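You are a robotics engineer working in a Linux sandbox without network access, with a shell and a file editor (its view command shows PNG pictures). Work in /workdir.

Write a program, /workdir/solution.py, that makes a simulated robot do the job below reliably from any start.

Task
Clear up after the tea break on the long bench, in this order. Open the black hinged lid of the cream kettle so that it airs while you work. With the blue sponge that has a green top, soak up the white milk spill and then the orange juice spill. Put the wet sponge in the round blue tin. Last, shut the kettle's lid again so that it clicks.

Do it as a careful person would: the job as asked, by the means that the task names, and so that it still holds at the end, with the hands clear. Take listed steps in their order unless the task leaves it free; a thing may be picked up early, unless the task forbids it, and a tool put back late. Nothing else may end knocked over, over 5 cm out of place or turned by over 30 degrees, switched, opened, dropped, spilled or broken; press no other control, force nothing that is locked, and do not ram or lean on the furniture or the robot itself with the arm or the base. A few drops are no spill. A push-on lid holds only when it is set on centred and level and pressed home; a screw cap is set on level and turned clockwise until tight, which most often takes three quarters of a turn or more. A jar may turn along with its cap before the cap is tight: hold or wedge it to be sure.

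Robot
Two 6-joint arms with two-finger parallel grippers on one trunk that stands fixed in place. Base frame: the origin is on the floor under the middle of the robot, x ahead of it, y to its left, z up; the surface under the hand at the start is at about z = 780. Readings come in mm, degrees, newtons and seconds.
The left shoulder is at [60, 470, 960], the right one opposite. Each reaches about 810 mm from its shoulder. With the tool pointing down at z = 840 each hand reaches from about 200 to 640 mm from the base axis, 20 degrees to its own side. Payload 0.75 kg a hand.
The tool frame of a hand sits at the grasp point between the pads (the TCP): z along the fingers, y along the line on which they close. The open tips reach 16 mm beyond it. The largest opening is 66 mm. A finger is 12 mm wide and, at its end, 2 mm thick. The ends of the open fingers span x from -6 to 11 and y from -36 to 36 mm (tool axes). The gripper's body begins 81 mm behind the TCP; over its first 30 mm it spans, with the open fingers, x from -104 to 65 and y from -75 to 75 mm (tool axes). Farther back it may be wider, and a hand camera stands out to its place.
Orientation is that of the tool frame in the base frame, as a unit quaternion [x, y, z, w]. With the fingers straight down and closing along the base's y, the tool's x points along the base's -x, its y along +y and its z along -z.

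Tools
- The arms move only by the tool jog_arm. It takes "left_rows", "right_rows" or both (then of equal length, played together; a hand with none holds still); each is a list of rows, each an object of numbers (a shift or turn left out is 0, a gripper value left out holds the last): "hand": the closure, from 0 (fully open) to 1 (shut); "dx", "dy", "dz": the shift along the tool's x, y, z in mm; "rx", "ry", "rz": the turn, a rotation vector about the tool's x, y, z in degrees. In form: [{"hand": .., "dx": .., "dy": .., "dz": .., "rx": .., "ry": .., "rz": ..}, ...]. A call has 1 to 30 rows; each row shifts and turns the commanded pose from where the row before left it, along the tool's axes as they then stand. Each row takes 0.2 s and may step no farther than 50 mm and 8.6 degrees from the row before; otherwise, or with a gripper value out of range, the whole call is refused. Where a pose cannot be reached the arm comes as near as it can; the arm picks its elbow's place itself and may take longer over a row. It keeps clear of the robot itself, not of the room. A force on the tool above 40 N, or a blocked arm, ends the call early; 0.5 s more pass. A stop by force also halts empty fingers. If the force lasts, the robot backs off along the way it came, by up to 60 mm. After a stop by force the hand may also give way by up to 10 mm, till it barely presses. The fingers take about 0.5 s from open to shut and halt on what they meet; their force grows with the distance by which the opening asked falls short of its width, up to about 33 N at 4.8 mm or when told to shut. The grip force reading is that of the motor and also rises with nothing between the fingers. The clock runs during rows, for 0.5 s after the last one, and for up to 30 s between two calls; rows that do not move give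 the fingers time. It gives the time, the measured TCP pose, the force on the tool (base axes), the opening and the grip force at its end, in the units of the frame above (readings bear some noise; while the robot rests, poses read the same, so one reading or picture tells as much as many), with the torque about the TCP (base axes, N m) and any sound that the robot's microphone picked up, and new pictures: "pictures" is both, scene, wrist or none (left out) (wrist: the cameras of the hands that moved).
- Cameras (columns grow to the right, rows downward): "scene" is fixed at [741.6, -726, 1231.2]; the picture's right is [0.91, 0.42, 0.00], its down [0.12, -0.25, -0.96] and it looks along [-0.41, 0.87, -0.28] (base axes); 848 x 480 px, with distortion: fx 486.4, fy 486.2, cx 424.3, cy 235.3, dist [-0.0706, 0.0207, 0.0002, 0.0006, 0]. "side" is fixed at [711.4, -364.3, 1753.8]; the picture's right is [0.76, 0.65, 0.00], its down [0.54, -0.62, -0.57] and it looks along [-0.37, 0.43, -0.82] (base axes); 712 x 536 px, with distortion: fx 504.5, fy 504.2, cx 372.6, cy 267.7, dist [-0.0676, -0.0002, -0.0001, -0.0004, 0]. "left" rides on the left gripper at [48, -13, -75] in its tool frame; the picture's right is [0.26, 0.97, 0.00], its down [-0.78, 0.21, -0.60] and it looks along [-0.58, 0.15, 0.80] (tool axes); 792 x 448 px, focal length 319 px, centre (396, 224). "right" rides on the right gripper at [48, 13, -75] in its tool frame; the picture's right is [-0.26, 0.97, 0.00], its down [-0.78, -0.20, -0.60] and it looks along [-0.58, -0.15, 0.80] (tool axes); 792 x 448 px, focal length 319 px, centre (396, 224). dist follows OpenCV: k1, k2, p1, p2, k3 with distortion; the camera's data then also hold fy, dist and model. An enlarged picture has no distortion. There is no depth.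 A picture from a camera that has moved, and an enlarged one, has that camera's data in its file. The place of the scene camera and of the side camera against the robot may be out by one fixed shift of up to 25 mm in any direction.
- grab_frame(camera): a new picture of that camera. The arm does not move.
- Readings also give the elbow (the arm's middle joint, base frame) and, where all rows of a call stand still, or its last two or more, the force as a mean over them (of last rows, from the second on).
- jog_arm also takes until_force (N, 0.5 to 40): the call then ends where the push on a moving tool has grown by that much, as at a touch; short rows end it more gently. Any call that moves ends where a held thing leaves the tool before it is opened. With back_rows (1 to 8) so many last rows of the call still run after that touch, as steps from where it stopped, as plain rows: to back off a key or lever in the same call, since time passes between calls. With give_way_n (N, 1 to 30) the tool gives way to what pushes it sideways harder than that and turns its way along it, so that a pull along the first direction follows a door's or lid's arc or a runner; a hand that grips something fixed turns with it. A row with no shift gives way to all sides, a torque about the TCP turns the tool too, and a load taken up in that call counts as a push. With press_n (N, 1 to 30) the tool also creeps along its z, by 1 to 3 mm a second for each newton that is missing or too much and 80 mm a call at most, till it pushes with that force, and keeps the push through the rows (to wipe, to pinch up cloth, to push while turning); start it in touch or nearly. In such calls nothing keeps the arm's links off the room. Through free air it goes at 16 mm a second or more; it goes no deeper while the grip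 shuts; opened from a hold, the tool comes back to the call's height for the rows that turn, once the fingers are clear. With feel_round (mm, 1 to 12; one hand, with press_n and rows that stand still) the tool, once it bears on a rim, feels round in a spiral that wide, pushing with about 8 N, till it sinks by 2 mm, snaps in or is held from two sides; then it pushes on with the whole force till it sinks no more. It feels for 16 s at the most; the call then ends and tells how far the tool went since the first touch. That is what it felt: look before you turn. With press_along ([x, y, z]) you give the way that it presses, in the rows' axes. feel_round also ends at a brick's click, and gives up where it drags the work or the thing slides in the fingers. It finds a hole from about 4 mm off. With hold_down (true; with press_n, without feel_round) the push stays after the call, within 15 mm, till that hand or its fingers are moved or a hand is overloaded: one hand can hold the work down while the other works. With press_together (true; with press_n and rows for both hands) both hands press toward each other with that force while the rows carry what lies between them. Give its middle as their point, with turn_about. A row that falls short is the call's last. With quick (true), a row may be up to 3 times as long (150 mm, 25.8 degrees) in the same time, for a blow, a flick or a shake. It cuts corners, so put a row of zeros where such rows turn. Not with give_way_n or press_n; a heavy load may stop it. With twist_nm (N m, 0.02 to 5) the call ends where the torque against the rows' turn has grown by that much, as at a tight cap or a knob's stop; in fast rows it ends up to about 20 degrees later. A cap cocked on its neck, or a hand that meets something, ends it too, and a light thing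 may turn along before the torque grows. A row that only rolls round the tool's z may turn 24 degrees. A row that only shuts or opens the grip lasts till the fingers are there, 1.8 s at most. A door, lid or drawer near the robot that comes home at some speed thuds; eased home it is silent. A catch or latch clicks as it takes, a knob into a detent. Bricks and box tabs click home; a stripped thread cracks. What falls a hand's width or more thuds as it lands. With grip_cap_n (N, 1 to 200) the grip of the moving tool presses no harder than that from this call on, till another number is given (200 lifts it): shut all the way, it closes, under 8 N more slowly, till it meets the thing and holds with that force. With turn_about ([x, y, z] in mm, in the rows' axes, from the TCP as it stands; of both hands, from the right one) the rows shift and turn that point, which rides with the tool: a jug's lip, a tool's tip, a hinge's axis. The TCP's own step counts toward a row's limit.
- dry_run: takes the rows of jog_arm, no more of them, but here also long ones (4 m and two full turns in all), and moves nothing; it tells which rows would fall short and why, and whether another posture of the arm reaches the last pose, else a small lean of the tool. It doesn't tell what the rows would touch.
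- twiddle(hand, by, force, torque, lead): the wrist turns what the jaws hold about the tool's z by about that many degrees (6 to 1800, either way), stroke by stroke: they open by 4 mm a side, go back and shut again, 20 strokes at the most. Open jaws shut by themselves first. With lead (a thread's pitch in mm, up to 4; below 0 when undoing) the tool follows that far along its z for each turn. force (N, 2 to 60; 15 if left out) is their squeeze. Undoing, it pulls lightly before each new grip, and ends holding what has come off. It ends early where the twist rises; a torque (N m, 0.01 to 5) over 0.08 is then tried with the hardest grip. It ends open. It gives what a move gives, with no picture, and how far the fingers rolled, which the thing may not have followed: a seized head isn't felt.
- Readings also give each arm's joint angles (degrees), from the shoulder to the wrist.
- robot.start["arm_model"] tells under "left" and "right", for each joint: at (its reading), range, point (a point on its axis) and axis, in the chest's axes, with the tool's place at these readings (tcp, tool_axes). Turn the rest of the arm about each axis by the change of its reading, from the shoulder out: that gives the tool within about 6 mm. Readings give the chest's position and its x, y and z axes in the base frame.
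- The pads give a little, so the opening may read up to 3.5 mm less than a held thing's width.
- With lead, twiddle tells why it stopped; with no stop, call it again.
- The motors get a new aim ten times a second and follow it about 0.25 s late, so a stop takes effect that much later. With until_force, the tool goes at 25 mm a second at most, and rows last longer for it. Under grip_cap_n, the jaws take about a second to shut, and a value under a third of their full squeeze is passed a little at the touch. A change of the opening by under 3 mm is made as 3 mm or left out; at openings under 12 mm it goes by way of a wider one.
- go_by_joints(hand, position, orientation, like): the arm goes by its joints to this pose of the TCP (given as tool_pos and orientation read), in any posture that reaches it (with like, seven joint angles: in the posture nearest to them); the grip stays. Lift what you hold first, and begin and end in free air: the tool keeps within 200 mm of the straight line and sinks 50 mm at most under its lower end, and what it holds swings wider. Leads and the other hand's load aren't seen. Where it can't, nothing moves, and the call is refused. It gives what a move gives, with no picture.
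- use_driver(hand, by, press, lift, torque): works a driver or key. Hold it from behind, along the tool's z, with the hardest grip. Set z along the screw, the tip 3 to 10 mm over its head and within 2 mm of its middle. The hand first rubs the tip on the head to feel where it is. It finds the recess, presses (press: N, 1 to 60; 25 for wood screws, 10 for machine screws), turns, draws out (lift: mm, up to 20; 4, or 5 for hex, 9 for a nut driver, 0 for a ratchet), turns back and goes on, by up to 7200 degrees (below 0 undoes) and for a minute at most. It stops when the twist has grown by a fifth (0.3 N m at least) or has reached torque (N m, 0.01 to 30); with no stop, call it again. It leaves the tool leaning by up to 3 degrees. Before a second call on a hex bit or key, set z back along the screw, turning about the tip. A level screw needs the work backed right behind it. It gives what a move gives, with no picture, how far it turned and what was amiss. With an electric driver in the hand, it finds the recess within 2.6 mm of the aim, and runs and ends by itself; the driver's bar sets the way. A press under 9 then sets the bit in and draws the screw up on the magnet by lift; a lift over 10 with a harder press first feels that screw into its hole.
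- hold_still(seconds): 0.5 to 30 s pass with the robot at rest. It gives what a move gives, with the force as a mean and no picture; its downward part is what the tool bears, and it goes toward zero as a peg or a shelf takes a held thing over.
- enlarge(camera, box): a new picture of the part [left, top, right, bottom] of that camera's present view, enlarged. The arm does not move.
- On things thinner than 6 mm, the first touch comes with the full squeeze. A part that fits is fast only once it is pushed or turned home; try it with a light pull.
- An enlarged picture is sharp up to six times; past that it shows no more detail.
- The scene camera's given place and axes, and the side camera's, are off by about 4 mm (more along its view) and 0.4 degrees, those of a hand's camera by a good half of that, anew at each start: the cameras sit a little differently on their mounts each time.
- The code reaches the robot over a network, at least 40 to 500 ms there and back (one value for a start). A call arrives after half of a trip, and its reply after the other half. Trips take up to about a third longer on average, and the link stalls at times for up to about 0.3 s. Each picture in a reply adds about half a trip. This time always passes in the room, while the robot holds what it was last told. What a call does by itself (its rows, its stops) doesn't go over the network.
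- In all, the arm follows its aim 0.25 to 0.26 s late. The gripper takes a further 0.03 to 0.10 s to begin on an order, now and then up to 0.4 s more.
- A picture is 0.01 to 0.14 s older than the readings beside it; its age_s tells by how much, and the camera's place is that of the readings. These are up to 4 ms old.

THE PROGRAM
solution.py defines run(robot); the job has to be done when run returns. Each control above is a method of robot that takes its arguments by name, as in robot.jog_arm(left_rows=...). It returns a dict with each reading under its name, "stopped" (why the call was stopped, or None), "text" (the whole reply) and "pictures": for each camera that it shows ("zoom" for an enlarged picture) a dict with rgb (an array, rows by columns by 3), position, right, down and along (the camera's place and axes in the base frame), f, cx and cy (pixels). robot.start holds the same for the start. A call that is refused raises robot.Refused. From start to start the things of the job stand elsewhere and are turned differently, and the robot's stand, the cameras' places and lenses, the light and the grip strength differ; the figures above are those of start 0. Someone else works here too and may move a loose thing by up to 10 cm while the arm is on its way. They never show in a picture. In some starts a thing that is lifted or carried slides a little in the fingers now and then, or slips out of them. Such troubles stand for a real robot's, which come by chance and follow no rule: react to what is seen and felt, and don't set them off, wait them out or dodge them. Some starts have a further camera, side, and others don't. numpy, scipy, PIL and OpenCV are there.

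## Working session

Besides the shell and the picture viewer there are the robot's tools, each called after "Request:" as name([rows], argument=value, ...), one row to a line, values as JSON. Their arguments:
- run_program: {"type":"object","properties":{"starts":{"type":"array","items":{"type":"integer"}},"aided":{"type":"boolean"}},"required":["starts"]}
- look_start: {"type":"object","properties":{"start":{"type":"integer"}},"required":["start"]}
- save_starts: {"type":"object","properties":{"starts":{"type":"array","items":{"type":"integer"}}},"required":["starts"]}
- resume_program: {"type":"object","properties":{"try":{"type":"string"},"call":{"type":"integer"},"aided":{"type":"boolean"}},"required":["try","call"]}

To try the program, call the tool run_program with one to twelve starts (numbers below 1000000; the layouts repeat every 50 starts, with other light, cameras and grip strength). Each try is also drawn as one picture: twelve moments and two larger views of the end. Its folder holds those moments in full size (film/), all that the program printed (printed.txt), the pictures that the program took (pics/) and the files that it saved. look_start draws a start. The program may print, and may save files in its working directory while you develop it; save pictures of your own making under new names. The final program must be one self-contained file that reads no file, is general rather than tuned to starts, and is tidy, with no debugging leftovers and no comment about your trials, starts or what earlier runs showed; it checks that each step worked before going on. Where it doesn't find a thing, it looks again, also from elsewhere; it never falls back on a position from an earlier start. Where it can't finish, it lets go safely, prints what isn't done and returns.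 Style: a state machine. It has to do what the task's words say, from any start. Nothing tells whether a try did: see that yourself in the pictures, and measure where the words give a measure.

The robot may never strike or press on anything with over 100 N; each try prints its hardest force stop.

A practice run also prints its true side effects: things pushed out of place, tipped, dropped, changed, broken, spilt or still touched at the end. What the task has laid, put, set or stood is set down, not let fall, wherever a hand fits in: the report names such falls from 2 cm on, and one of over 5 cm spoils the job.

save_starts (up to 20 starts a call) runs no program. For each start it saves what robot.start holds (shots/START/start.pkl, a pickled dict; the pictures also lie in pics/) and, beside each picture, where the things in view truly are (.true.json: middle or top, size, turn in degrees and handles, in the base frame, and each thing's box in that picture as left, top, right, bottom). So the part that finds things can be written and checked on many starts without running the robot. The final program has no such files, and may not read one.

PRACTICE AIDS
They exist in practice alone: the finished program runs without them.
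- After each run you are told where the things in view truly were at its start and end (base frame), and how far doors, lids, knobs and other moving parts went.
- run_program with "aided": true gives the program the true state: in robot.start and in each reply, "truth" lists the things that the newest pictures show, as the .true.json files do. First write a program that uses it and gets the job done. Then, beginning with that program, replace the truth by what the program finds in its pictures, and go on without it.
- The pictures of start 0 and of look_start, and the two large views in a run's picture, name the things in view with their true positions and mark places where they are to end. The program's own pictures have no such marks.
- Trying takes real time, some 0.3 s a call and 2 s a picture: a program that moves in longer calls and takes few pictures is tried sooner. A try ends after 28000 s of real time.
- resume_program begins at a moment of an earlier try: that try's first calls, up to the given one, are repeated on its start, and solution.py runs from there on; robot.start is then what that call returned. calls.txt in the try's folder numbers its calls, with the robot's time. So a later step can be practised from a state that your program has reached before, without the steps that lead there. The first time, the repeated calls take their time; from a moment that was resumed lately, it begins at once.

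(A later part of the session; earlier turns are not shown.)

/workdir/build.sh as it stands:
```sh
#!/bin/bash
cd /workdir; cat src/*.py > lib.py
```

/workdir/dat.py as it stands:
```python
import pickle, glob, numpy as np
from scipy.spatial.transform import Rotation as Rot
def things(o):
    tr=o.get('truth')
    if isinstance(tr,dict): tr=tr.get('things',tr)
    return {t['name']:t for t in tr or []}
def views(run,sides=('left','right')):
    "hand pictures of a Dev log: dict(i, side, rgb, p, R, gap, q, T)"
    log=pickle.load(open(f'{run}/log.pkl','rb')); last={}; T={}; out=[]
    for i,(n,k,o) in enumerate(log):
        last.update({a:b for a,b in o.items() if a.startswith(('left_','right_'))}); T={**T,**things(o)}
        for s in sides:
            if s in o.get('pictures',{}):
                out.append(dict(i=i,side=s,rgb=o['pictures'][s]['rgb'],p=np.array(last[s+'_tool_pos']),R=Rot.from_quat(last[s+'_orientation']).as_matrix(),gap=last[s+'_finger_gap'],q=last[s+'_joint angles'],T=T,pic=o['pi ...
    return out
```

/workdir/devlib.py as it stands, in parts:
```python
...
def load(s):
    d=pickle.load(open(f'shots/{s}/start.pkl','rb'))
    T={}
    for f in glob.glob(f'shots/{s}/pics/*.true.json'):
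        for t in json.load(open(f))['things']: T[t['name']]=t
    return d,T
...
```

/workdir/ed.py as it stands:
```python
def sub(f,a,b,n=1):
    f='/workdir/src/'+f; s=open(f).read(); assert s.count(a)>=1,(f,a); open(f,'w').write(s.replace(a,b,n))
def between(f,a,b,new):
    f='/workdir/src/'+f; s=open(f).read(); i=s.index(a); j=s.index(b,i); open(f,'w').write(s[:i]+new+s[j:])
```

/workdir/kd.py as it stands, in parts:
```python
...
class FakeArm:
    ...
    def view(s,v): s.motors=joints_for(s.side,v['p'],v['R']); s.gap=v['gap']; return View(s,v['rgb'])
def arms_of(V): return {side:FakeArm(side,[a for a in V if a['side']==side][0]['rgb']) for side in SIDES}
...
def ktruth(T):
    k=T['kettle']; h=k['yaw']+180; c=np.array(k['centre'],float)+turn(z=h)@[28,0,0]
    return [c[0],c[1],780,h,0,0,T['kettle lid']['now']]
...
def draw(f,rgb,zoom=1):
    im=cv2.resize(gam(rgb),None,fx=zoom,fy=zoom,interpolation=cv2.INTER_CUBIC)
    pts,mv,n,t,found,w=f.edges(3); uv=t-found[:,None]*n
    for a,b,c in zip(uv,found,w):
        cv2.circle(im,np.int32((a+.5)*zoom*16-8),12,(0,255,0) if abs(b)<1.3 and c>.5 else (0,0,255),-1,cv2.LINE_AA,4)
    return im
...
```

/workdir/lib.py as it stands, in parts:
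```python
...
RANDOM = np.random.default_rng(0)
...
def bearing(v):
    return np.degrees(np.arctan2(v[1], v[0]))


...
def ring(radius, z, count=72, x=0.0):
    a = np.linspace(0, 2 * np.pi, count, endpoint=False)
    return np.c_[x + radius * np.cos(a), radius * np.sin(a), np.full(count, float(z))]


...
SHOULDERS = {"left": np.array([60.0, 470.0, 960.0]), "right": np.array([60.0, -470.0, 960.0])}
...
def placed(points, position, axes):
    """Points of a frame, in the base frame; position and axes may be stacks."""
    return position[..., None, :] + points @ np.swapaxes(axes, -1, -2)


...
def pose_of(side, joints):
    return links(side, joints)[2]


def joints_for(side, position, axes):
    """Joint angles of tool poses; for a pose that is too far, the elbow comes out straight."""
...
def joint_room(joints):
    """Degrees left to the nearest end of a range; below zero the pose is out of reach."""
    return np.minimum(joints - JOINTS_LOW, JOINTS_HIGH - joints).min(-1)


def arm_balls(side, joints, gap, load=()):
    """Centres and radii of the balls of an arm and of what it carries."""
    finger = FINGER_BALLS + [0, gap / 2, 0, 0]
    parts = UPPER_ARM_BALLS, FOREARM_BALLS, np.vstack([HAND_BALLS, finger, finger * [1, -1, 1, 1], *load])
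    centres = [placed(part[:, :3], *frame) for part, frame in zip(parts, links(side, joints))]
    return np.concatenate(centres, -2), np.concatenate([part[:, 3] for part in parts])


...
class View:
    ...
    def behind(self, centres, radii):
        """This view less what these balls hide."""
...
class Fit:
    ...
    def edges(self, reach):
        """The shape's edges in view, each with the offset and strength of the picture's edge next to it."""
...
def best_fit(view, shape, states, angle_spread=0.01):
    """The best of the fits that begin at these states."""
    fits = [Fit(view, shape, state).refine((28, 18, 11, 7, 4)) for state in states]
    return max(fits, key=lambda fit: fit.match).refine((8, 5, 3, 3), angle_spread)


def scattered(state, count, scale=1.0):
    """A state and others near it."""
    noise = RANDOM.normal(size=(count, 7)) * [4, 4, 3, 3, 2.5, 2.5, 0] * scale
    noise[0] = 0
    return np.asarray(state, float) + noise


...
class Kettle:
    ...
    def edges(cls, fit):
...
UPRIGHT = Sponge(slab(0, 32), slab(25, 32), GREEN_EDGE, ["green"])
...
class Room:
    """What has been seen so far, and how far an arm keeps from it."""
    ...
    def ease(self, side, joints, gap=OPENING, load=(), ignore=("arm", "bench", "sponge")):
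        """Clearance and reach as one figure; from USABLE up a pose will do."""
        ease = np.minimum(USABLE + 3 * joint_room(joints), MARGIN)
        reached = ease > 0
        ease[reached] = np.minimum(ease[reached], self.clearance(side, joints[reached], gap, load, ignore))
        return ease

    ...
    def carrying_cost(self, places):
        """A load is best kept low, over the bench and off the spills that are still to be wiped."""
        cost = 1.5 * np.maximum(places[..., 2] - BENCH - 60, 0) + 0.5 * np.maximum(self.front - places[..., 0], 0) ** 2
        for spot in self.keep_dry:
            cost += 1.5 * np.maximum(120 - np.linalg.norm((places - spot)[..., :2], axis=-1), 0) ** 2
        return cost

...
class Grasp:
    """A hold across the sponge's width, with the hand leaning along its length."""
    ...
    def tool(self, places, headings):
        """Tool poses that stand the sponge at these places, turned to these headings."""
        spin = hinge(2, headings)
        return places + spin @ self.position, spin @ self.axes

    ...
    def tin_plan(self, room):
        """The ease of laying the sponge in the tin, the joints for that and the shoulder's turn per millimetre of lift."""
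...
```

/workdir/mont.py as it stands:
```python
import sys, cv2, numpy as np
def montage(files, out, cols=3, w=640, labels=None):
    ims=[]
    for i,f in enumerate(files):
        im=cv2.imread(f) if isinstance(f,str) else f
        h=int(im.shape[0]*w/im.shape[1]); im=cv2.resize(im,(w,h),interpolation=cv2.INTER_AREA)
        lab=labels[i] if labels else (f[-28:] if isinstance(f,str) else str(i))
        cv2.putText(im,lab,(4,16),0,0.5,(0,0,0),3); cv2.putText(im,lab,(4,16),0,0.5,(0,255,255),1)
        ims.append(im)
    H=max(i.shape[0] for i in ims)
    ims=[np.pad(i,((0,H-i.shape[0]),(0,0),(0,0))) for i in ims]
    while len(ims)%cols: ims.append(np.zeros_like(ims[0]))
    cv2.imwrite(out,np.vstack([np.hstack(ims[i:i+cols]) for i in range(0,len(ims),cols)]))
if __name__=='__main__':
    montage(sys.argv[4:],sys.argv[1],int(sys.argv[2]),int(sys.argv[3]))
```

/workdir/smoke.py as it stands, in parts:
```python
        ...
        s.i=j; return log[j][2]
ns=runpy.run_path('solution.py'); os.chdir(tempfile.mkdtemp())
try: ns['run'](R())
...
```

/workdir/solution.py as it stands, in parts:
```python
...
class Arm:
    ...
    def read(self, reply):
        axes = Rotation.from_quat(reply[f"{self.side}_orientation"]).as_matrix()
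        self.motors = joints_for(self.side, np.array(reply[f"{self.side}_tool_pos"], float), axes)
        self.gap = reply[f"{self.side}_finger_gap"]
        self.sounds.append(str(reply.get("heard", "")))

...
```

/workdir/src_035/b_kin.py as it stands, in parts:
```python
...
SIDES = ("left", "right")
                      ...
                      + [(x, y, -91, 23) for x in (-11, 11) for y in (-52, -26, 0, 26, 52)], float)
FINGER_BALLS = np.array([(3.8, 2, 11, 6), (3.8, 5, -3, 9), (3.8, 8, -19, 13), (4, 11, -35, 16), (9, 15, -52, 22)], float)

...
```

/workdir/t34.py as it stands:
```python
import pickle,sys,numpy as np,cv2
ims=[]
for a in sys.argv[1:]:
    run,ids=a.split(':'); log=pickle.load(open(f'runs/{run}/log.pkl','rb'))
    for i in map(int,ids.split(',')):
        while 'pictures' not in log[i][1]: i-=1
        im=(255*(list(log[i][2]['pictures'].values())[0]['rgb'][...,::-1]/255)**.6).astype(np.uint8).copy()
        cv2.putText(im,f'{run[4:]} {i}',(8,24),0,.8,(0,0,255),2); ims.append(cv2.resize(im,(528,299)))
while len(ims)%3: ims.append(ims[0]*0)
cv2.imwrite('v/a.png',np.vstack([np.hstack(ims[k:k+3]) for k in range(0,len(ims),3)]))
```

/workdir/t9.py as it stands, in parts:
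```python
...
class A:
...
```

View /workdir/v/a.png

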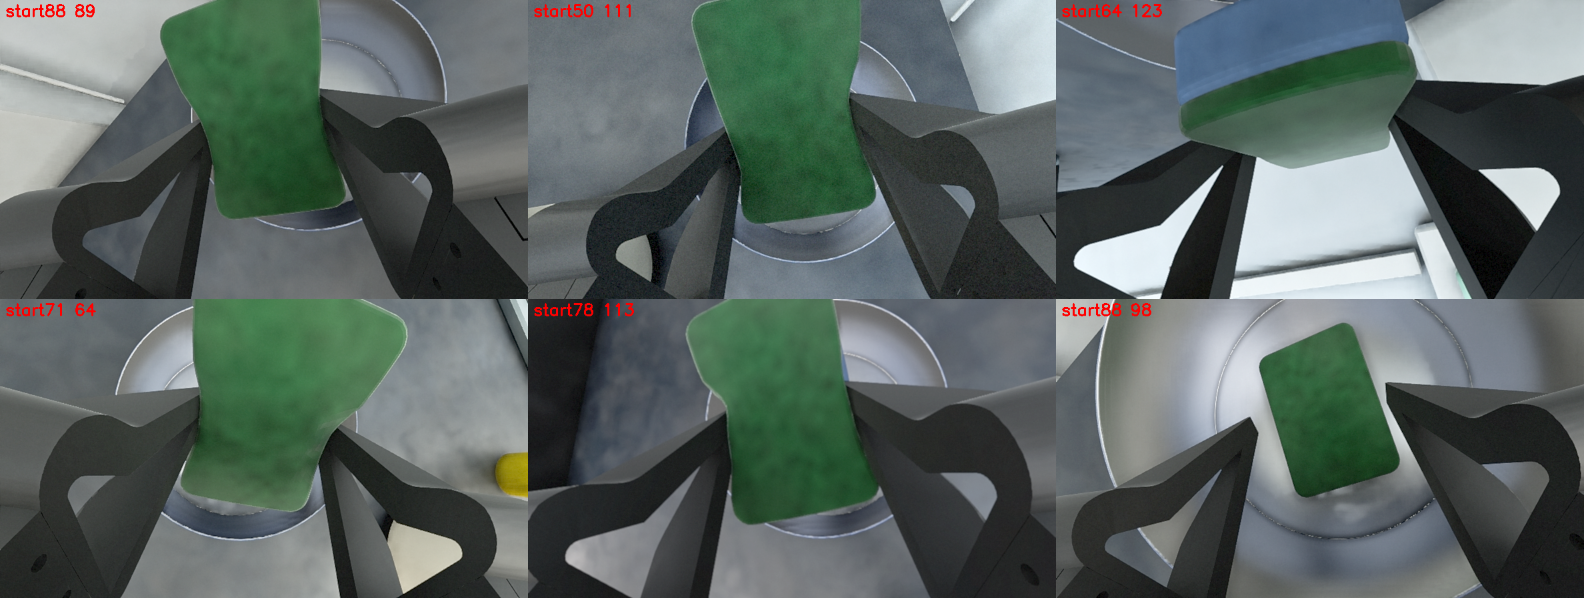

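```bash
cd /workdir && export OMP_NUM_THREADS=1 && cp solution.py sol_036.py && cat > replay.py <<'E'
"exact replay of a recorded run with the same program up to a call; returns the namespace and the job"
import pickle, os, tempfile, sys
class End(BaseException): pass
def replay(run,upto,src='solution.py'):
    log=pickle.load(open(f'/workdir/runs/{run}/log.pkl','rb'))
    class R:
        Refused=type('Refused',(Exception,),{})
        start=log[0][2]; i=0
        def jog_arm(s,**k):
            if s.i>=upto or s.i+1>=len(log): raise End
            s.i+=1
            assert set(k)==set(log[s.i][1]),(s.i,list(k),list(log[s.i][1]))
            return log[s.i][2]
    ns={}; exec(compile(open('/workdir/'+src).read(),src,'exec'),ns); os.chdir(tempfile.mkdtemp())
    r=ns['REC'][0]=ns['Rec'](R()); r.job=ns['Job'](r)
    try: r.job.run()
    except End: pass
    os.chdir('/workdir'); return ns,r.job,log
E
cat > t43.py <<'E'
from replay import *
import numpy as np
run,i=sys.argv[1],int(sys.argv[2]); ns,job,log=replay(run,i,'sol_036.py'); globals().update(ns)
arm=[a for a in job.arms.values() if a.side+'_rows' in log[i][1]][0]
pickle.dump(dict(side=arm.side,joints=arm.joints,offsets=arm.offsets,gap=arm.gap,tin=job.room.tin,kettle=job.room.kettle,cab=job.room.cabinet,spills=job.spills,front=job.room.front,dry=job.room.keep_dry,lens=arm.camera.lens),open(f'/tmp/st_{run}_{i}.pkl','wb'))
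print(run,arm.joints,arm.offsets)
E
( python t43.py 036_start88 95; python t43.py 036_start50 117;  python t43.py 036_start80 47 ) & ( python t43.py 036_start71 70; python t43.py 036_start78 121 ); wait
```

```text
<function run at 0x7f4cb8924040> [-43.3  62.6  33.7   6.4  49.7 168.1] [-0.  -0.1  0.2  0.1  2.2  0.7]
<function run at 0x7f856de982c0> [ 30.8  44.9  70.8 -44.3  52.2 -95.2] [ 0.  -0.2  0.7 -0.9 -2.  -0.4]
pry_catch: the right arm stopped in row 4 (right hand): the held thing left the tool; the commanded pose is now the measured one
<function run at 0x7f72a7e50180> [  35.    59.8   40.5  -13.6   44.9 -157.1] [ 2.1  0.7 -0.2 -3.1 -4.7  1.2]
<function run at 0x7f530f78c360> [14.6 67.9 26.4 41.7 77.1 99.7] [-0.  -0.4  0.7  1.2 -2.   3.6]
wipe: the left arm does not reach that far
<function run at 0x7f0eaed80220> [-64.4  50.3  61.    5.4  28.9  -7.7] [-2.3  0.6 -0.5  5.7 -1.3  0.4]
```

```bash
cd /workdir && export OMP_NUM_THREADS=1 && ls /tmp/st_* && cat > t44.py <<'E'
from kd import *
import glob
own={95:([645.6,-283.3],[-4,4]),117:([648.4,-162.8],[-6,-5]),70:([618.6,-24.3],[-2,4]),121:([691.1,-86.5],[-3,-4])}
for f in glob.glob('/tmp/st_*'):
    i=int(f[:-4].split('_')[-1]); s=pickle.load(open(f,'rb'))
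    if i not in own: continue
    for shift in (0,1):
        tin=np.r_[np.array(own[i][0])+shift*np.array(own[i][1]),780]
        c,r=arm_balls(s['side'],s['joints'],s['gap']); rim=865
        wall=np.hypot(np.linalg.norm((c-tin)[:,:2],axis=1)-97.5,np.maximum(c[:,2]-rim,0))-r
        p,R=pose_of(s['side'],s['joints'])
        print(i,shift,[(round(wall[k],1),((c[k]-p)@R).round().tolist(),(c[k]-tin).round().tolist()) for k in np.argsort(wall)[:3]])
E
python t44.py | sed 's/np.float64//g'
```

```text
/tmp/st_<function run at 0x7f0eaed80220>_47.pkl
/tmp/st_<function run at 0x7f4cb8924040>_70.pkl
/tmp/st_<function run at 0x7f530f78c360>_117.pkl
/tmp/st_<function run at 0x7f72a7e50180>_121.pkl
/tmp/st_<function run at 0x7f856de982c0>_95.pkl
70 0 [((14.6), [9.0, -40.0, -52.0], [-30.0, 70.0, 115.0]), ((15.1), [4.0, -36.0, -35.0], [-28.0, 63.0, 98.0]), ((15.2), [9.0, 40.0, -52.0], [-76.0, 3.0, 115.0])]
70 1 [((16.4), [9.0, 40.0, -52.0], [-74.0, -1.0, 115.0]), ((17.4), [9.0, -40.0, -52.0], [-28.0, 66.0, 115.0]), ((17.4), [4.0, 36.0, -35.0], [-67.0, -1.0, 98.0])]
95 0 [((14.8), [9.0, -39.0, -52.0], [-29.0, 65.0, 111.0]), ((17.8), [9.0, 39.0, -52.0], [-68.0, -3.0, 111.0]), ((19.4), [4.0, -35.0, -35.0], [-25.0, 58.0, 95.0])]
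95 1 [((18.7), [9.0, -39.0, -52.0], [-25.0, 61.0, 111.0]), ((20.6), [9.0, 39.0, -52.0], [-64.0, -7.0, 111.0]), ((20.7), [-11.0, -26.0, -91.0], [-66.0, 70.0, 129.0])]
117 0 [((17.4), [9.0, -40.0, -52.0], [-48.0, -50.0, 112.0]), ((18.3), [-11.0, 52.0, -91.0], [44.0, -93.0, 126.0]), ((18.7), [-11.0, 26.0, -91.0], [18.0, -92.0, 127.0])]
117 1 [((18.1), [-11.0, 52.0, -91.0], [50.0, -88.0, 126.0]), ((19.1), [-11.0, 26.0, -91.0], [24.0, -87.0, 127.0]), ((20.1), [-11.0, -26.0, -91.0], [-28.0, -86.0, 128.0])]
121 0 [((12.6), [9.0, -38.0, -52.0], [-74.0, 19.0, 113.0]), ((14.2), [4.0, -34.0, -35.0], [-67.0, 17.0, 96.0]), ((14.9), [9.0, 38.0, -52.0], [-49.0, -54.0, 112.0])]
121 1 [((13.7), [9.0, -38.0, -52.0], [-71.0, 23.0, 113.0]), ((15.8), [4.0, -34.0, -35.0], [-64.0, 21.0, 96.0]), ((18.3), [9.0, 38.0, -52.0], [-46.0, -50.0, 112.0])]
```

```bash
cd /workdir && export OMP_NUM_THREADS=1 && cat > t45.py <<'E'
from kd import *
import sys
run,a,b=sys.argv[1],int(sys.argv[2]),int(sys.argv[3]); log=pickle.load(open(f'runs/{run}/log.pkl','rb'))
for i in range(a,b):
    n,k,o=log[i]; side='left' if 'left_rows' in k else 'right'
    R=Rot.from_quat(o[side+'_orientation']).as_matrix(); T=things(o); d=sum(np.array([r.get(x,0) for x in('dx','dy','dz')]) for r in k[side+'_rows'])
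    print(i,side[0],len(k[side+'_rows']),'cmd',R@d,'pos',np.array(o[side+'_tool_pos']),joints_for(side,np.array(o[side+'_tool_pos']),R),o[side+'_finger_gap'],'F',o[side+'_force'],T.get('biscuit tin',{}).get('centre',''),T.get('sponge',{}).get('centre',''))
E
python t45.py 036_start88 92 103; python t45.py 036_start71 66 76
```

```text
92 r 1 cmd [11.   0.4  1.4] pos [ 625.5 -261.6  947.6] [ 30.8  35.1  70.1 -43.2  54.3 -95.2] 49.4 F [-20.5, -12.3, -2.3] [642.0, -280.0, 822.0] [635.0, -261.0, 938.0]
93 r 10 cmd [-12.3  -7.3 -87.3] pos [ 620.7 -265.7  862.1] [ 30.8  43.7  69.6 -43.5  54.4 -95.2] 49.4 F [-14.0, -7.9, 2.3] [642.0, -280.0, 822.0] [629.0, -266.0, 851.0]
94 r 4 cmd [ -8.6  -3.5 -25.5] pos [ 617.1 -267.1  845.1] [ 30.7  45.   70.1 -43.   53.9 -95.2] 48.3 F [5.3, 4.0, 7.9] [642.0, -280.0, 822.0] [625.0, -267.0, 834.0]
95 r 1 cmd [-2.   0.9 -7.2] pos [ 617.1 -267.9  845.1] [ 30.8  45.2  70.  -43.4  54.2 -94.7] 48.3 F [-12.5, -9.9, 10.9] [642.0, -280.0, 822.0] [625.0, -268.0, 834.0]
96 r 2 cmd [0. 0. 0.] pos [ 616.9 -268.6  845. ] [ 30.7  45.1  70.1 -43.4  54.3 -94.8] 66.1 F [-5.2, -3.4, -1.2] [641.0, -276.0, 822.0] [633.0, -271.0, 800.0]
97 r 6 cmd [ 4.8  2.6 40.9] pos [ 615.6 -268.3  848.8] [ 30.9  43.6  73.  -45.7  51.8 -91. ] 66.1 F [20.7, 12.9, -6.4] [638.0, -276.0, 822.0] [630.0, -272.0, 800.0]
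98 r 1 cmd [0. 0. 0.] pos [ 615.5 -268.3  848.9] [ 30.9  43.5  73.  -45.7  51.8 -91. ] 66.1 F [21.4, 12.4, -6.3] [638.0, -276.0, 822.0] [630.0, -272.0, 800.0]
99 r 4 cmd [ 6.5 -0.1 25.1] pos [ 617.6 -268.8  868. ] [ 30.5  41.6  72.6 -44.1  52.4 -92.5] 66.1 F [-2.6, -2.1, -9.4] [638.0, -276.0, 822.0] [630.0, -272.0, 800.0]
100 r 1 cmd [0. 0. 0.] pos [ 618.  -268.7  868.6] [ 30.6  41.6  72.5 -44.2  52.4 -92.5] 66.1 F [-1.6, -0.6, -8.0] [638.0, -276.0, 822.0] [630.0, -272.0, 800.0]
101 r 4 cmd [-0.5  5.2 19. ] pos [ 618.4 -265.3  888.2] [ 30.8  39.8  72.1 -43.7  53.2 -92.6] 66.1 F [7.9, 4.2, -7.1] [638.0, -276.0, 822.0] [630.0, -272.0, 800.0]
102 r 1 cmd [0. 0. 0.] pos [ 618.4 -265.2  889. ] [ 30.8  39.7  72.2 -43.7  53.1 -92.5] 66.1 F [3.6, 1.8, -6.8] [638.0, -276.0, 822.0] [630.0, -272.0, 800.0]
66 r 1 cmd [0. 0. 0.] pos [ 284.7 -102.5 1166.9] [ 70.9   5.9  67.4 -27.5  92.4  41. ] 66.0 F [-3.6, -12.4, -9.4] [622.0, -26.0, 822.0] [606.0, -19.0, 940.0]
67 l 2 cmd [-3.9  3.7 25.7] pos [591.5 -11.8 948.1] [-43.5  54.3  34.9   6.4  46.9 167. ] 51.5 F [26.4, -24.8, 0.7] [622.0, -26.0, 822.0] [602.0, -15.0, 938.0]
68 l 13 cmd [  -6.8   13.5 -111.7] pos [590.3  -6.1 866. ] [-43.2  61.4  33.9   6.2  47.2 166.6] 51.5 F [-6.9, 5.5, 3.5] [622.0, -26.0, 822.0] [600.0, -8.0, 855.0]
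69 l 4 cmd [ -7.6   1.7 -26. ] pos [587.5  -4.8 852. ] [-43.4  62.2  34.5   6.9  47.  167.6] 50.8 F [-8.0, 7.9, 5.7] [622.0, -26.0, 823.0] [598.0, -7.0, 841.0]
70 l 2 cmd [ 3.7  1.1 -3.9] pos [588.1  -5.6 851.4] [-43.3  62.7  33.5   6.4  47.5 167.3] 50.5 F [-19.5, 17.4, 8.0] [622.0, -26.0, 822.0] [598.0, -8.0, 841.0]
71 l 2 cmd [0. 0. 0.] pos [588.7  -6.6 852.1] [-43.3  62.9  33.2   6.1  47.4 167. ] 64.5 F [0.9, -2.2, 10.5] [621.0, -24.0, 822.0] [606.0, -3.0, 800.0]
72 l 6 cmd [ 4.8 -5.3 48.6] pos [587.5  -5.3 853.2] [-43.3  62.2  34.2   6.1  47.3 166.6] 66.0 F [5.4, -6.8, -6.1] [620.0, -22.0, 822.0] [605.0, -2.0, 800.0]
73 l 1 cmd [0. 0. 0.] pos [587.6  -5.1 853.7] [-43.2  62.4  33.7   5.9  47.8 166.8] 66.0 F [5.6, -6.2, -6.7] [620.0, -22.0, 822.0] [605.0, -2.0, 800.0]
74 l 4 cmd [-0.  -5.3 24.2] pos [589.7  -8.1 877.7] [-43.4  60.4  34.    6.4  47.4 167.2] 66.0 F [4.0, -3.3, -7.3] [620.0, -22.0, 822.0] [605.0, -2.0, 800.0]
75 l 1 cmd [0. 0. 0.] pos [590.1  -8.7 878.4] [-43.4  60.8  32.9   6.2  48.1 167.4] 66.0 F [4.1, -3.1, -7.3] [620.0, -22.0, 822.0] [605.0, -2.0, 800.0]
```

```bash
cd /workdir && export OMP_NUM_THREADS=1 && cat > t44.py <<'E'
from kd import *
import glob
own={95:([645.6,-283.3],[-4,4]),117:([648.4,-162.8],[-6,-5]),70:([618.6,-24.3],[-2,4]),121:([691.1,-86.5],[-3,-4])}
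for f in glob.glob('/tmp/st_*'):
    i=int(f[:-4].split('_')[-1]); s=pickle.load(open(f,'rb'))
    if i not in own: continue
    tin=np.r_[own[i][0],780]; p,R=pose_of(s['side'],s['joints'])
    print(i,s['side'],'gap',s['gap'],'push',round(bearing(own[i][1])),'tcp',p-tin,'z axis',R[:,2].round(2)*100)
    rim=(tin+ring(97.5,85,24)-p)@R
    print('   ',' '.join(f'{15*k}:{rim[k].round().astype(int).tolist()}' for k in range(24) if rim[k,2]<-25).replace(', ',','))
E
python t44.py
```

```text
70 left gap 50.5 push 117 tcp [-34.9  23.8  66.9] z axis [ 47. -32. -82.]
    105:[-16,-64,-33] 120:[-27,-42,-41] 135:[-34,-18,-45] 150:[-35,7,-46] 165:[-31,32,-43] 180:[-22,55,-36] 195:[-8,74,-27]
95 right gap 48.3 push 135 tcp [-25.8  18.4  65.2] z axis [ 55. -32. -78.]
    90:[0,-81,-26] 105:[-16,-66,-39] 120:[-28,-46,-49] 135:[-36,-22,-55] 150:[-39,3,-57] 165:[-36,28,-55] 180:[-29,52,-49] 195:[-17,72,-39] 210:[-1,88,-26]
117 right gap 49.8 push -140 tcp [ -8.2 -22.5  66.8] z axis [ -0.  67. -74.]
    210:[-10,-76,-31] 225:[-24,-60,-45] 240:[-35,-40,-55] 255:[-42,-16,-62] 270:[-43,9,-64] 285:[-40,35,-62] 300:[-32,58,-55] 315:[-20,78,-45] 330:[-5,93,-31]
121 right gap 47.0 push -127 tcp [-39.2  -9.4  65.5] z axis [ 57.  19. -80.]
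    150:[-8,-70,-30] 165:[-21,-51,-40] 180:[-30,-28,-47] 195:[-34,-3,-50] 210:[-33,23,-49] 225:[-26,47,-44] 240:[-15,68,-36]
```

```bash
cd /workdir && python t34.py 036_start88:91 036_start71:66 036_start50:113 036_start78:116 036_start88:100 036_start71:73; ls runs/036_start88/film | head -20
```

```text
00_0s.png
01_24s.png
02_51s.png
03_82s.png
04_99s.png
05_119s.png
06_162s.png
07_193s.png
08_229s.png
09_271s.png
10_335s.png
11_391s.png
```

```bash
cd /workdir && export OMP_NUM_THREADS=1 && cat t9.py; ls t3[0-3].py | xargs grep -l tin_plan; cat t33.py
```

```text
from kd import *
import time,sys
from multiprocessing import Pool
class A:
    def __init__(s,side): s.side=side; s.joints=np.array([0.,-20,85,0,115,0]); s.gap=66; s.load=(); s.bumps=0
    def balls(s): return arm_balls(s.side,s.joints,66)
def one(s):
    d,T=load(s); room=Room({k:A(k) for k in SIDES}); room.kettle=np.array(ktruth(T)); room.kettle[6]=82; K=room.kettle[:3]
    room.tin=np.r_[T['biscuit tin']['centre'][:2],780.]; room.cabinet=K[:2]+[93,545]
    r=f'{s} K{K[:2].astype(int)} T{room.tin[:2].astype(int)}'
    for side in SIDES:
        r+=f' |{side[0]} '
        for tl in Grasp.TILTS:
            g=Grasp(side,UPRIGHT,tl); w=[g.wipe_plan(room,K+o+ring(46,0,20))[0]>USABLE for o in((0,230,0),(105,380,0))]
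            e=g.tin_plan(room)[0]
            r+='m'*int(w[0])+'j'*int(w[1])+(str(int(e)) if e>-3 else '.')+' '
    return r
print('\n'.join(Pool(2).map(one,range(40))))
"lid state discrimination on logged views"
from kd import *
import sys,glob
from multiprocessing import Pool
def share(f):
    p,mv,n,t,found,w=f.edges(3); g=w*np.exp(-(found/1.3)**2/2); return round(g[mv].sum()/(mv.sum()+5),2),int(mv.sum())
def one(run):
    V=views(run); A=arms_of(V); log=pickle.load(open(f'{run}/log.pkl','rb')); out=[]
    for v in V[:60]:
        T=things(log[v['i']][2])
        if 'kettle' not in T or 'kettle lid' not in T or v['gap']<60: continue
        view=A[v['side']].view(v); k=np.array(ktruth(T)); e=(view.eye()-k[:3])@turn(z=k[3])
        if np.linalg.norm(e)>600 or e[2]<380 or 10<k[6]<70: continue
        if view.shows(view.pixels(k[:3]+rings([(75,0),(60,200)],6))).mean()<.6: continue
        f=[best_fit(view,Kettle,scattered(best_fit(view,Kettle,scattered([*k[:6],a],14)).state,12,.5),2.0) for a in (0,82)]
        o=k[6]>45
        out.append((int(o),share(f[1]),share(f[0]),run[5:],v['i'],e.astype(int).tolist(),round(f[1].match,2),round(f[0].match,2)))
    return out
R=sorted(sum(Pool(2).map(one,glob.glob('runs/032_*')+glob.glob('runs/029_*')+glob.glob('runs/031_*')),[]))
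pickle.dump(R,open('lid.pkl','wb'))
S=[r for r in R if not r[0]]; O=[r for r in R if r[0]]
print(len(S),len(O)); [print(*r) for r in S[-8:]+O[:12]]
print('shut: shut-open', sorted(round(r[-1]-r[-2],2) for r in S))
```

```bash
cd /workdir && export OMP_NUM_THREADS=1 && cat > p4.py <<'E'
from ed import *
sub('b_kin.py','''FINGER_BALLS = np.array([(3.8, 2, 11, 6), (3.8, 5, -3, 9), (3.8, 8, -19, 13), (4, 11, -35, 16), (9, 15, -52, 22)], float)''',
'''FINGER_BALLS = np.array([(3.8, 2, 11, 6), (3.8, 5, -3, 9), (2, 8, -19, 14), (-1, 11, -35, 18), (9, 15, -52, 22),
                         (-10, 15, -52, 22)], float)''')
E
PYTHONPATH=. python p4.py && ./build.sh && cat > t46.py <<'E'
exec(open('t9.py').read().split('def one')[0])
def one(s):
    d,T=load(s); room=Room({k:A(k) for k in SIDES}); room.kettle=np.array(ktruth(T)); room.kettle[6]=82; K=room.kettle[:3]
    room.tin=np.r_[T['biscuit tin']['centre'][:2],780.]; room.cabinet=K[:2]+[93,545]
    r=f'{s} T{room.tin[:2].astype(int)}'
    for side in SIDES:
        r+=f' |{side[0]} '
        for tl in Grasp.TILTS:
            g=Grasp(side,UPRIGHT,tl); e,q,_=g.tin_plan(room)
            if e>3:
                p,R=pose_of(side,q); r+=f'{int(e)}/{int((p+R@g.middle)[2]-800)} '
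            else: r+='. '
    return r
print('\n'.join(Pool(2).map(one,range(40))))
E
time python t46.py
```

```text
0 T[ 645 -167] |l . . . . . .  |r 3/28 6/32 6/32 6/32 4/34 7/27 
1 T[577 -79] |l 3/34 3/35 4/34 . 4/34 .  |r 9/29 8/30 9/29 8/30 10/27 10/27 
2 T[ 615 -114] |l . . . . . .  |r 14/24 16/22 17/21 17/19 19/19 19/19 
3 T[590 -89] |l . . . . . .  |r 13/25 15/23 16/22 17/21 18/20 19/19 
4 T[ 649 -141] |l . . . . . .  |r 11/27 8/30 6/32 7/31 16/22 16/22 
5 T[575 -58] |l 7/31 6/32 6/32 6/32 8/30 8/30  |r 12/26 11/27 14/24 14/24 17/21 19/19 
6 T[ 563 -264] |l . . . . . .  |r 16/22 17/21 16/22 16/22 19/19 19/18 
7 T[575 -21] |l 11/27 7/30 13/25 11/27 16/22 19/19  |r 8/28 7/31 6/32 6/31 11/26 12/26 
8 T[ 573 -204] |l . . . . . .  |r 18/20 19/19 19/19 19/19 19/18 19/19 
9 T[583 -22] |l 10/28 7/31 6/32 6/32 13/25 15/23  |r 9/28 7/31 6/32 6/32 9/29 11/25 
10 T[ 597 -167] |l . . . . . .  |r 14/23 15/23 15/23 14/24 19/19 19/18 
11 T[ 582 -288] |l . . . . . .  |r 17/21 18/20 18/19 18/20 18/20 18/20 
12 T[ 543 -211] |l . . . . . .  |r 15/23 16/22 18/20 19/19 19/19 19/19 
13 T[ 571 -159] |l . . . . . .  |r 10/28 10/28 11/27 11/26 11/27 11/27 
14 T[ 636 -227] |l . . . . . .  |r 19/19 19/19 19/19 19/19 19/18 19/19 
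15 T[588 -98] |l . . . . . .  |r 7/31 6/32 8/30 7/31 7/31 8/30 
16 T[593  17] |l 12/26 13/25 14/24 14/24 18/20 18/20  |r . . . . . . 
17 T[ 585 -298] |l . . . . . .  |r 18/20 19/18 19/18 19/18 19/19 19/19 
18 T[ 570 -163] |l . . . . . .  |r 11/27 10/28 11/27 12/26 11/27 12/26 
19 T[587 -96] |l . . . . . .  |r 6/32 7/30 6/32 9/29 7/31 7/30 
20 T[ 636 -104] |l . . . . . .  |r 9/29 6/32 6/32 6/32 9/25 10/28 
21 T[622 -26] |l 3/35 4/34 3/35 6/32 5/33 4/34  |r . . . . . . 
22 T[ 606 -103] |l . . . . . .  |r 9/29 6/32 6/32 7/31 8/30 11/27 
23 T[ 595 -111] |l . . . . . .  |r 18/20 19/19 19/19 19/19 19/19 19/18 
24 T[ 617 -155] |l . . . . . .  |r 12/26 14/24 13/25 16/21 17/21 16/22 
25 T[ 572 -179] |l . . . . . .  |r 17/21 19/19 19/19 19/19 19/19 19/19 
26 T[ 613 -152] |l . . . . . .  |r 12/25 13/25 16/20 14/24 17/21 17/21 
27 T[ 605 -241] |l . . . . . .  |r 14/24 12/26 12/26 12/26 17/21 15/23 
28 T[681 -94] |l . . . . . .  |r 4/34 4/34 4/34 5/33 . 4/33 
29 T[596 -54] |l . . 3/29 . 5/33 5/33  |r 11/27 12/26 13/25 10/28 16/21 18/20 
30 T[ 682 -306] |l . . . . . .  |r 11/27 8/30 9/29 12/20 16/22 18/20 
31 T[ 584 -235] |l . . . . . .  |r 17/21 19/19 19/19 19/19 19/19 19/18 
32 T[580 -14] |l 11/27 8/30 12/26 11/27 16/22 17/21  |r 9/29 6/32 6/32 6/32 12/26 12/25 
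33 T[ 645 -217] |l . . . . . .  |r 8/29 7/31 6/32 6/32 9/29 9/29 
34 T[ 546 -136] |l . . . . . .  |r 14/24 14/24 14/24 14/24 16/21 17/21 
35 T[ 583 -135] |l . . . . . .  |r 9/29 8/30 10/28 7/31 10/28 10/28 
36 T[544 -79] |l 9/29 6/32 6/32 6/32 11/27 10/28  |r 13/25 13/25 13/25 12/25 17/21 18/20 
37 T[530 -92] |l 9/29 6/32 6/32 6/31 7/31 10/28  |r 15/23 16/22 15/23 15/23 19/19 19/18 
38 T[ 642 -280] |l . . . . . .  |r 9/29 9/28 10/28 10/28 10/28 11/26 
39 T[ 584 -158] |l . . . . . .  |r 7/31 8/30 7/31 10/28 11/27 8/30 
real	0m52.297s
user	1m29.838s
sys	0m8.330s
```

```bash
cd /workdir && export OMP_NUM_THREADS=1 && cat > t47.py <<'E'
from kd import *
import glob
ims=[]
for run,i,j in (('036_start88',89,95),('036_start50',111,117),('036_start71',64,70),('036_start78',113,121)):
    s=pickle.load(open(glob.glob(f'/tmp/st_*_{j}.pkl')[0],'rb')); V=views('runs/'+run); v=[v for v in V if v['i']==i][0]
    arm=arms_of(V)[v['side']]; arm.camera.lens=s['lens']; arm.offsets=s['offsets']; view=arm.view(v)
    tilt=int(open(f'runs/{run}/notes.txt').read().split(' pick ')[-1].split()[1]); load=Grasp(arm.side,UPRIGHT,tilt).load[0]
    true=np.array(v['T']['biscuit tin']['centre'])-v['T']['sponge']['centre']+arm.position+arm.axes@Grasp(arm.side,UPRIGHT,tilt).middle-[0,0,42]
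    for k in (1.0,):
        w=view.behind(placed(load[:,:3],arm.position,arm.axes),k*load[:,3]); w.hidden=w.hidden|(cv2.dilate(w.green.astype(np.uint8),np.ones((11,11)))>0)
        for rep in range(3):
            f=best_fit(w,Tin,scattered([*s['tin']+RANDOM.normal(size=3)*[8,8,0],0,0,0,0],30,2.0))
            print(run,tilt,k,f.state[:6],round(f.match,2),f.count,'true',true,np.sqrt(np.diag(np.linalg.inv(f.information)))[[0,1,2,4,5]])
    im=draw(f,v['rgb']); im[w.hidden]//=2; ims.append(im)
cv2.imwrite('v/a.png',np.vstack([np.hstack(ims[k:k+2]) for k in (0,2)]))
E
python t47.py
```

```text
036_start88 -20 1.0 [ 645.5 -283.2  780.2   15.8    0.     0. ] 0.64 21 true [ 645.8 -283.8  785.1] [5.4 5.3 3.1 2.6 2.9]
036_start88 -20 1.0 [ 648.1 -285.4  780.1    0.7   -0.7   -0.9] 0.63 21 true [ 645.8 -283.8  785.1] [5.  5.5 3.3 2.8 2.8]
036_start88 -20 1.0 [ 645.4 -283.6  780.    -1.4   -0.2    0.2] 0.59 22 true [ 645.8 -283.8  785.1] [6.  6.  5.4 2.9 3.2]
036_start50 -20 1.0 [ 646.3 -159.6  780.1   19.7    0.4    2.1] 0.71 36 true [ 647.7 -163.5  784.5] [2.6 4.8 5.8 2.  1.1]
036_start50 -20 1.0 [ 646.  -159.2  780.1   13.1    0.6    2.2] 0.73 34 true [ 647.7 -163.5  784.5] [2.7 4.8 5.8 2.1 1.1]
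036_start50 -20 1.0 [ 646.3 -159.2  780.     6.4    0.6    2.1] 0.75 35 true [ 647.7 -163.5  784.5] [2.7 4.7 5.7 2.  1.1]
036_start71 0 1.0 [615.4 -26.7 780.2  -5.   -0.9  -0.2] 0.74 34 true [616.  -24.3 778.7] [2.7 3.2 1.8 1.5 1.5]
036_start71 0 1.0 [615.7 -26.9 780.2   5.6  -1.   -0.3] 0.74 33 true [616.  -24.3 778.7] [2.7 3.4 4.7 1.4 1.2]
036_start71 0 1.0 [615.7 -26.7 780.2   6.5  -0.9  -0.4] 0.76 33 true [616.  -24.3 778.7] [2.9 3.5 5.1 1.5 1.2]
036_start78 -35 1.0 [690.2 -83.8 780.   -9.1   1.    0.1] 0.05 30 true [690.4 -86.  782.5] [4.4 4.2 6.  1.6 1.8]
036_start78 -35 1.0 [690.3 -84.  780.   -6.7   0.9   0. ] 0.1 31 true [690.4 -86.  782.5] [4.6 4.5 6.  1.7 1.9]
036_start78 -35 1.0 [690.2 -83.9 780.   11.2   0.9   0. ] 0.72 30 true [690.4 -86.  782.5] [4.1 3.9 6.  1.4 1.7]
```

```bash
cd /workdir && export OMP_NUM_THREADS=1 && cat >> t47.py <<'E'
for rep in range(4):
    f=best_fit(w,Tin,scattered([*s['tin']+RANDOM.normal(size=3)*[8,8,0],0,0,0,0],30,2.0)); *_,found,wt=f.edges(3)
    print(f.state,f.match,found,wt)
E
python t47.py | tail -12
```

```text
036_start50 -20 1.0 [ 646.  -159.2  780.1   13.1    0.6    2.2] 0.73 34 true [ 647.7 -163.5  784.5] [2.7 4.8 5.8 2.1 1.1]
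036_start50 -20 1.0 [ 646.3 -159.2  780.     6.4    0.6    2.1] 0.75 35 true [ 647.7 -163.5  784.5] [2.7 4.7 5.7 2.  1.1]
036_start71 0 1.0 [615.4 -26.7 780.2  -5.   -0.9  -0.2] 0.74 34 true [616.  -24.3 778.7] [2.7 3.2 1.8 1.5 1.5]
036_start71 0 1.0 [615.7 -26.9 780.2   5.6  -1.   -0.3] 0.74 33 true [616.  -24.3 778.7] [2.7 3.4 4.7 1.4 1.2]
036_start71 0 1.0 [615.7 -26.7 780.2   6.5  -0.9  -0.4] 0.76 33 true [616.  -24.3 778.7] [2.9 3.5 5.1 1.5 1.2]
036_start78 -35 1.0 [690.2 -83.8 780.   -9.1   1.    0.1] 0.05 30 true [690.4 -86.  782.5] [4.4 4.2 6.  1.6 1.8]
036_start78 -35 1.0 [690.3 -84.  780.   -6.7   0.9   0. ] 0.1 31 true [690.4 -86.  782.5] [4.6 4.5 6.  1.7 1.9]
036_start78 -35 1.0 [690.2 -83.9 780.   11.2   0.9   0. ] 0.72 30 true [690.4 -86.  782.5] [4.1 3.9 6.  1.4 1.7]
[690.4 -83.9 780.   20.9   0.9  -0.    0. ] 0.11008452449121058 [-2.5 -2.  -2.1 -2.3 -2.8 -2.8 -2.8  2.6 -2.8 -2.8 -2.7  2.7  1.4  2.6  1.5 -2.8  2.7  2.4  1.9  2.3 -2.8  1.7 -2.8 -2.8  1.1 -2.8 -2.8 -2.8 -2.7 -2.7] [0. 1. 1. 1. 0. 0. 0. 0. 0. 0. 1. 0. 0. 0. 0. 0. 0. 0. 0. 0. 0. 0. 0. 0. 0. 0. 0. 0. 1. 1.]
[690.2 -84.  780.    7.1   0.9   0.1   0. ] 0.05752200328384504 [-2.5 -2.  -2.1 -1.9 -2.8  2.2 -2.7  1.1 -2.8 -2.8 -2.7 -2.8 -2.8 -2.8  0.6  1.4 -2.8 -2.8 -2.8 -2.8 -2.8 -2.8 -2.8 -2.8  0.4 -2.8  1.4  0.4  1.6 -2.8 -2.8] [0.  1.  1.  1.  0.  0.  1.  0.  0.  0.  1.  0.  0.  0.  0.1 0.  0.  0.  0.  0.  0.  0.  0.  0.  0.  0.  0.  0.  0.  0.  0. ]
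[690.4 -84.2 780.  -14.4   0.7  -0.    0. ] 0.11659444141425385 [-2.5 -2.3 -2.4 -2.3 -0.9 -2.8 -2.7 -2.8 -2.8 -2.8 -2.8 -2.8  2.5  1.4  2.4 -2.8  2.3  2.3  2.  -2.8 -2.8  2.7 -2.8 -2.8  1.  -2.8 -2.7  1.2 -2.7 -2.6] [0. 1. 1. 1. 1. 0. 1. 0. 0. 0. 0. 0. 0. 0. 0. 0. 0. 0. 0. 0. 0. 0. 0. 0. 0. 0. 1. 0. 1. 1.]
[690.4 -84.  780.    9.3   0.9  -0.    0. ] 0.06828766819587309 [-2.5 -2.  -2.1 -2.2 -0.9 -2.8 -2.7 -2.8 -2.8 -2.8 -2.8 -2.7  2.6  1.2 -2.8 -2.8  2.1  2.1  1.8  2.7 -2.8  2.2 -2.8 -2.8  0.9 -2.8 -2.8  1.  -2.8 -2.7] [0. 1. 1. 1. 1. 0. 1. 0. 0. 0. 0. 1. 0. 0. 0. 0. 0. 0. 0. 0. 0. 0. 0. 0. 0. 0. 0. 0. 0. 1.]
```

```bash
cd /workdir && export OMP_NUM_THREADS=1 && cat > /tmp/j.py <<'E'
exec(open('t9.py').read().split('def one')[0])
import glob
s=pickle.load(open(glob.glob('/tmp/st_*_47.pkl')[0],'rb')); room=Room({k:A(k) for k in SIDES}); room.kettle=s['kettle']; room.tin=s['tin']; room.cabinet=s['cab']; room.front=s['front']; room.keep_dry=s['dry']
g=Grasp('left',UPRIGHT,40); place=s['spills']['milk'].mean(0); places=place+ring(150,35,18); q=joints_for('left',*g.tool(places,-60.37))
print(np.c_[places[:,:2],q,joint_room(q),room.ease('left',q,52,g.load),room.carrying_cost(places)/20,np.linalg.norm(places-SHOULDERS['left'],axis=1)/10])
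E
PYTHONPATH=.:$PYTHONPATH python /tmp/j.py
```

```text
[[ 556.9 -140.   -48.9   75.4   11.3   -9.1   54.2   14.2  -15.7  -35.1    0.    80. ]
 [ 547.8  -88.7  -46.3   75.2   11.3  -11.    54.8   17.2  -15.7  -35.1   15.4   75.6]
 [ 521.8  -43.5  -45.1   52.7   56.2  -17.9   33.4   27.    12.3   40.   304.2   70.6]
 [ 481.9  -10.1  -45.6   41.9   77.3  -24.2   23.6   33.8    8.6   37.9  452.9   65.5]
 [ 432.9    7.8  -48.4   34.2   92.   -28.4   16.3   36.7    1.3   15.9   92.9   61.1]
 [ 380.8    7.8  -53.6   29.4  101.1  -24.3   10.6   29.1   -4.4   -1.2    0.    58.1]
 [ 331.9  -10.1  -60.5   27.8  104.2    0.6    8.1   -0.8   -6.9   -8.8    5.6   57. ]
 [ 292.   -43.5  -67.4   29.5  100.9   24.8   10.8  -29.8   -4.2   -0.7   75.4   58.2]
 [ 265.9  -88.7  -72.5   34.5   91.5   28.4   16.5  -36.7    1.5   16.6  163.8   61.3]
 [ 256.9 -140.   -75.2   42.2   76.6   23.9   24.   -33.6    9.    17.1  202.5   65.7]
 [ 265.9 -191.3  -75.7   53.2   55.2   17.7   33.9  -26.7   11.8   22.1  163.8   70.8]
 [ 292.  -236.4  -74.3   75.2   11.3   11.    54.8  -17.2  -15.7  -35.1   75.4   75.7]
 [ 331.9 -269.9  -71.8   75.5   11.3    9.    54.1  -14.1  -15.7  -35.1    5.6   80.1]
 [ 380.8 -287.7  -68.4   75.6   11.3    6.4   53.5   -9.9  -15.7  -35.1    0.    83.5]
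 [ 432.9 -287.7  -64.5   75.7   11.3    3.3   53.1   -5.1  -15.7  -35.1    0.    85.7]
 [ 481.9 -269.9  -60.3   75.7   11.3   -0.1   53.     0.1  -15.7  -35.1    0.    86.4]
 [ 521.8 -236.4  -56.1   75.7   11.3   -3.4   53.1    5.3  -15.7  -35.1    0.    85.6]
 [ 547.8 -191.3  -52.2   75.6   11.3   -6.5   53.5   10.1  -15.7  -35.1    0.    83.4]]
```

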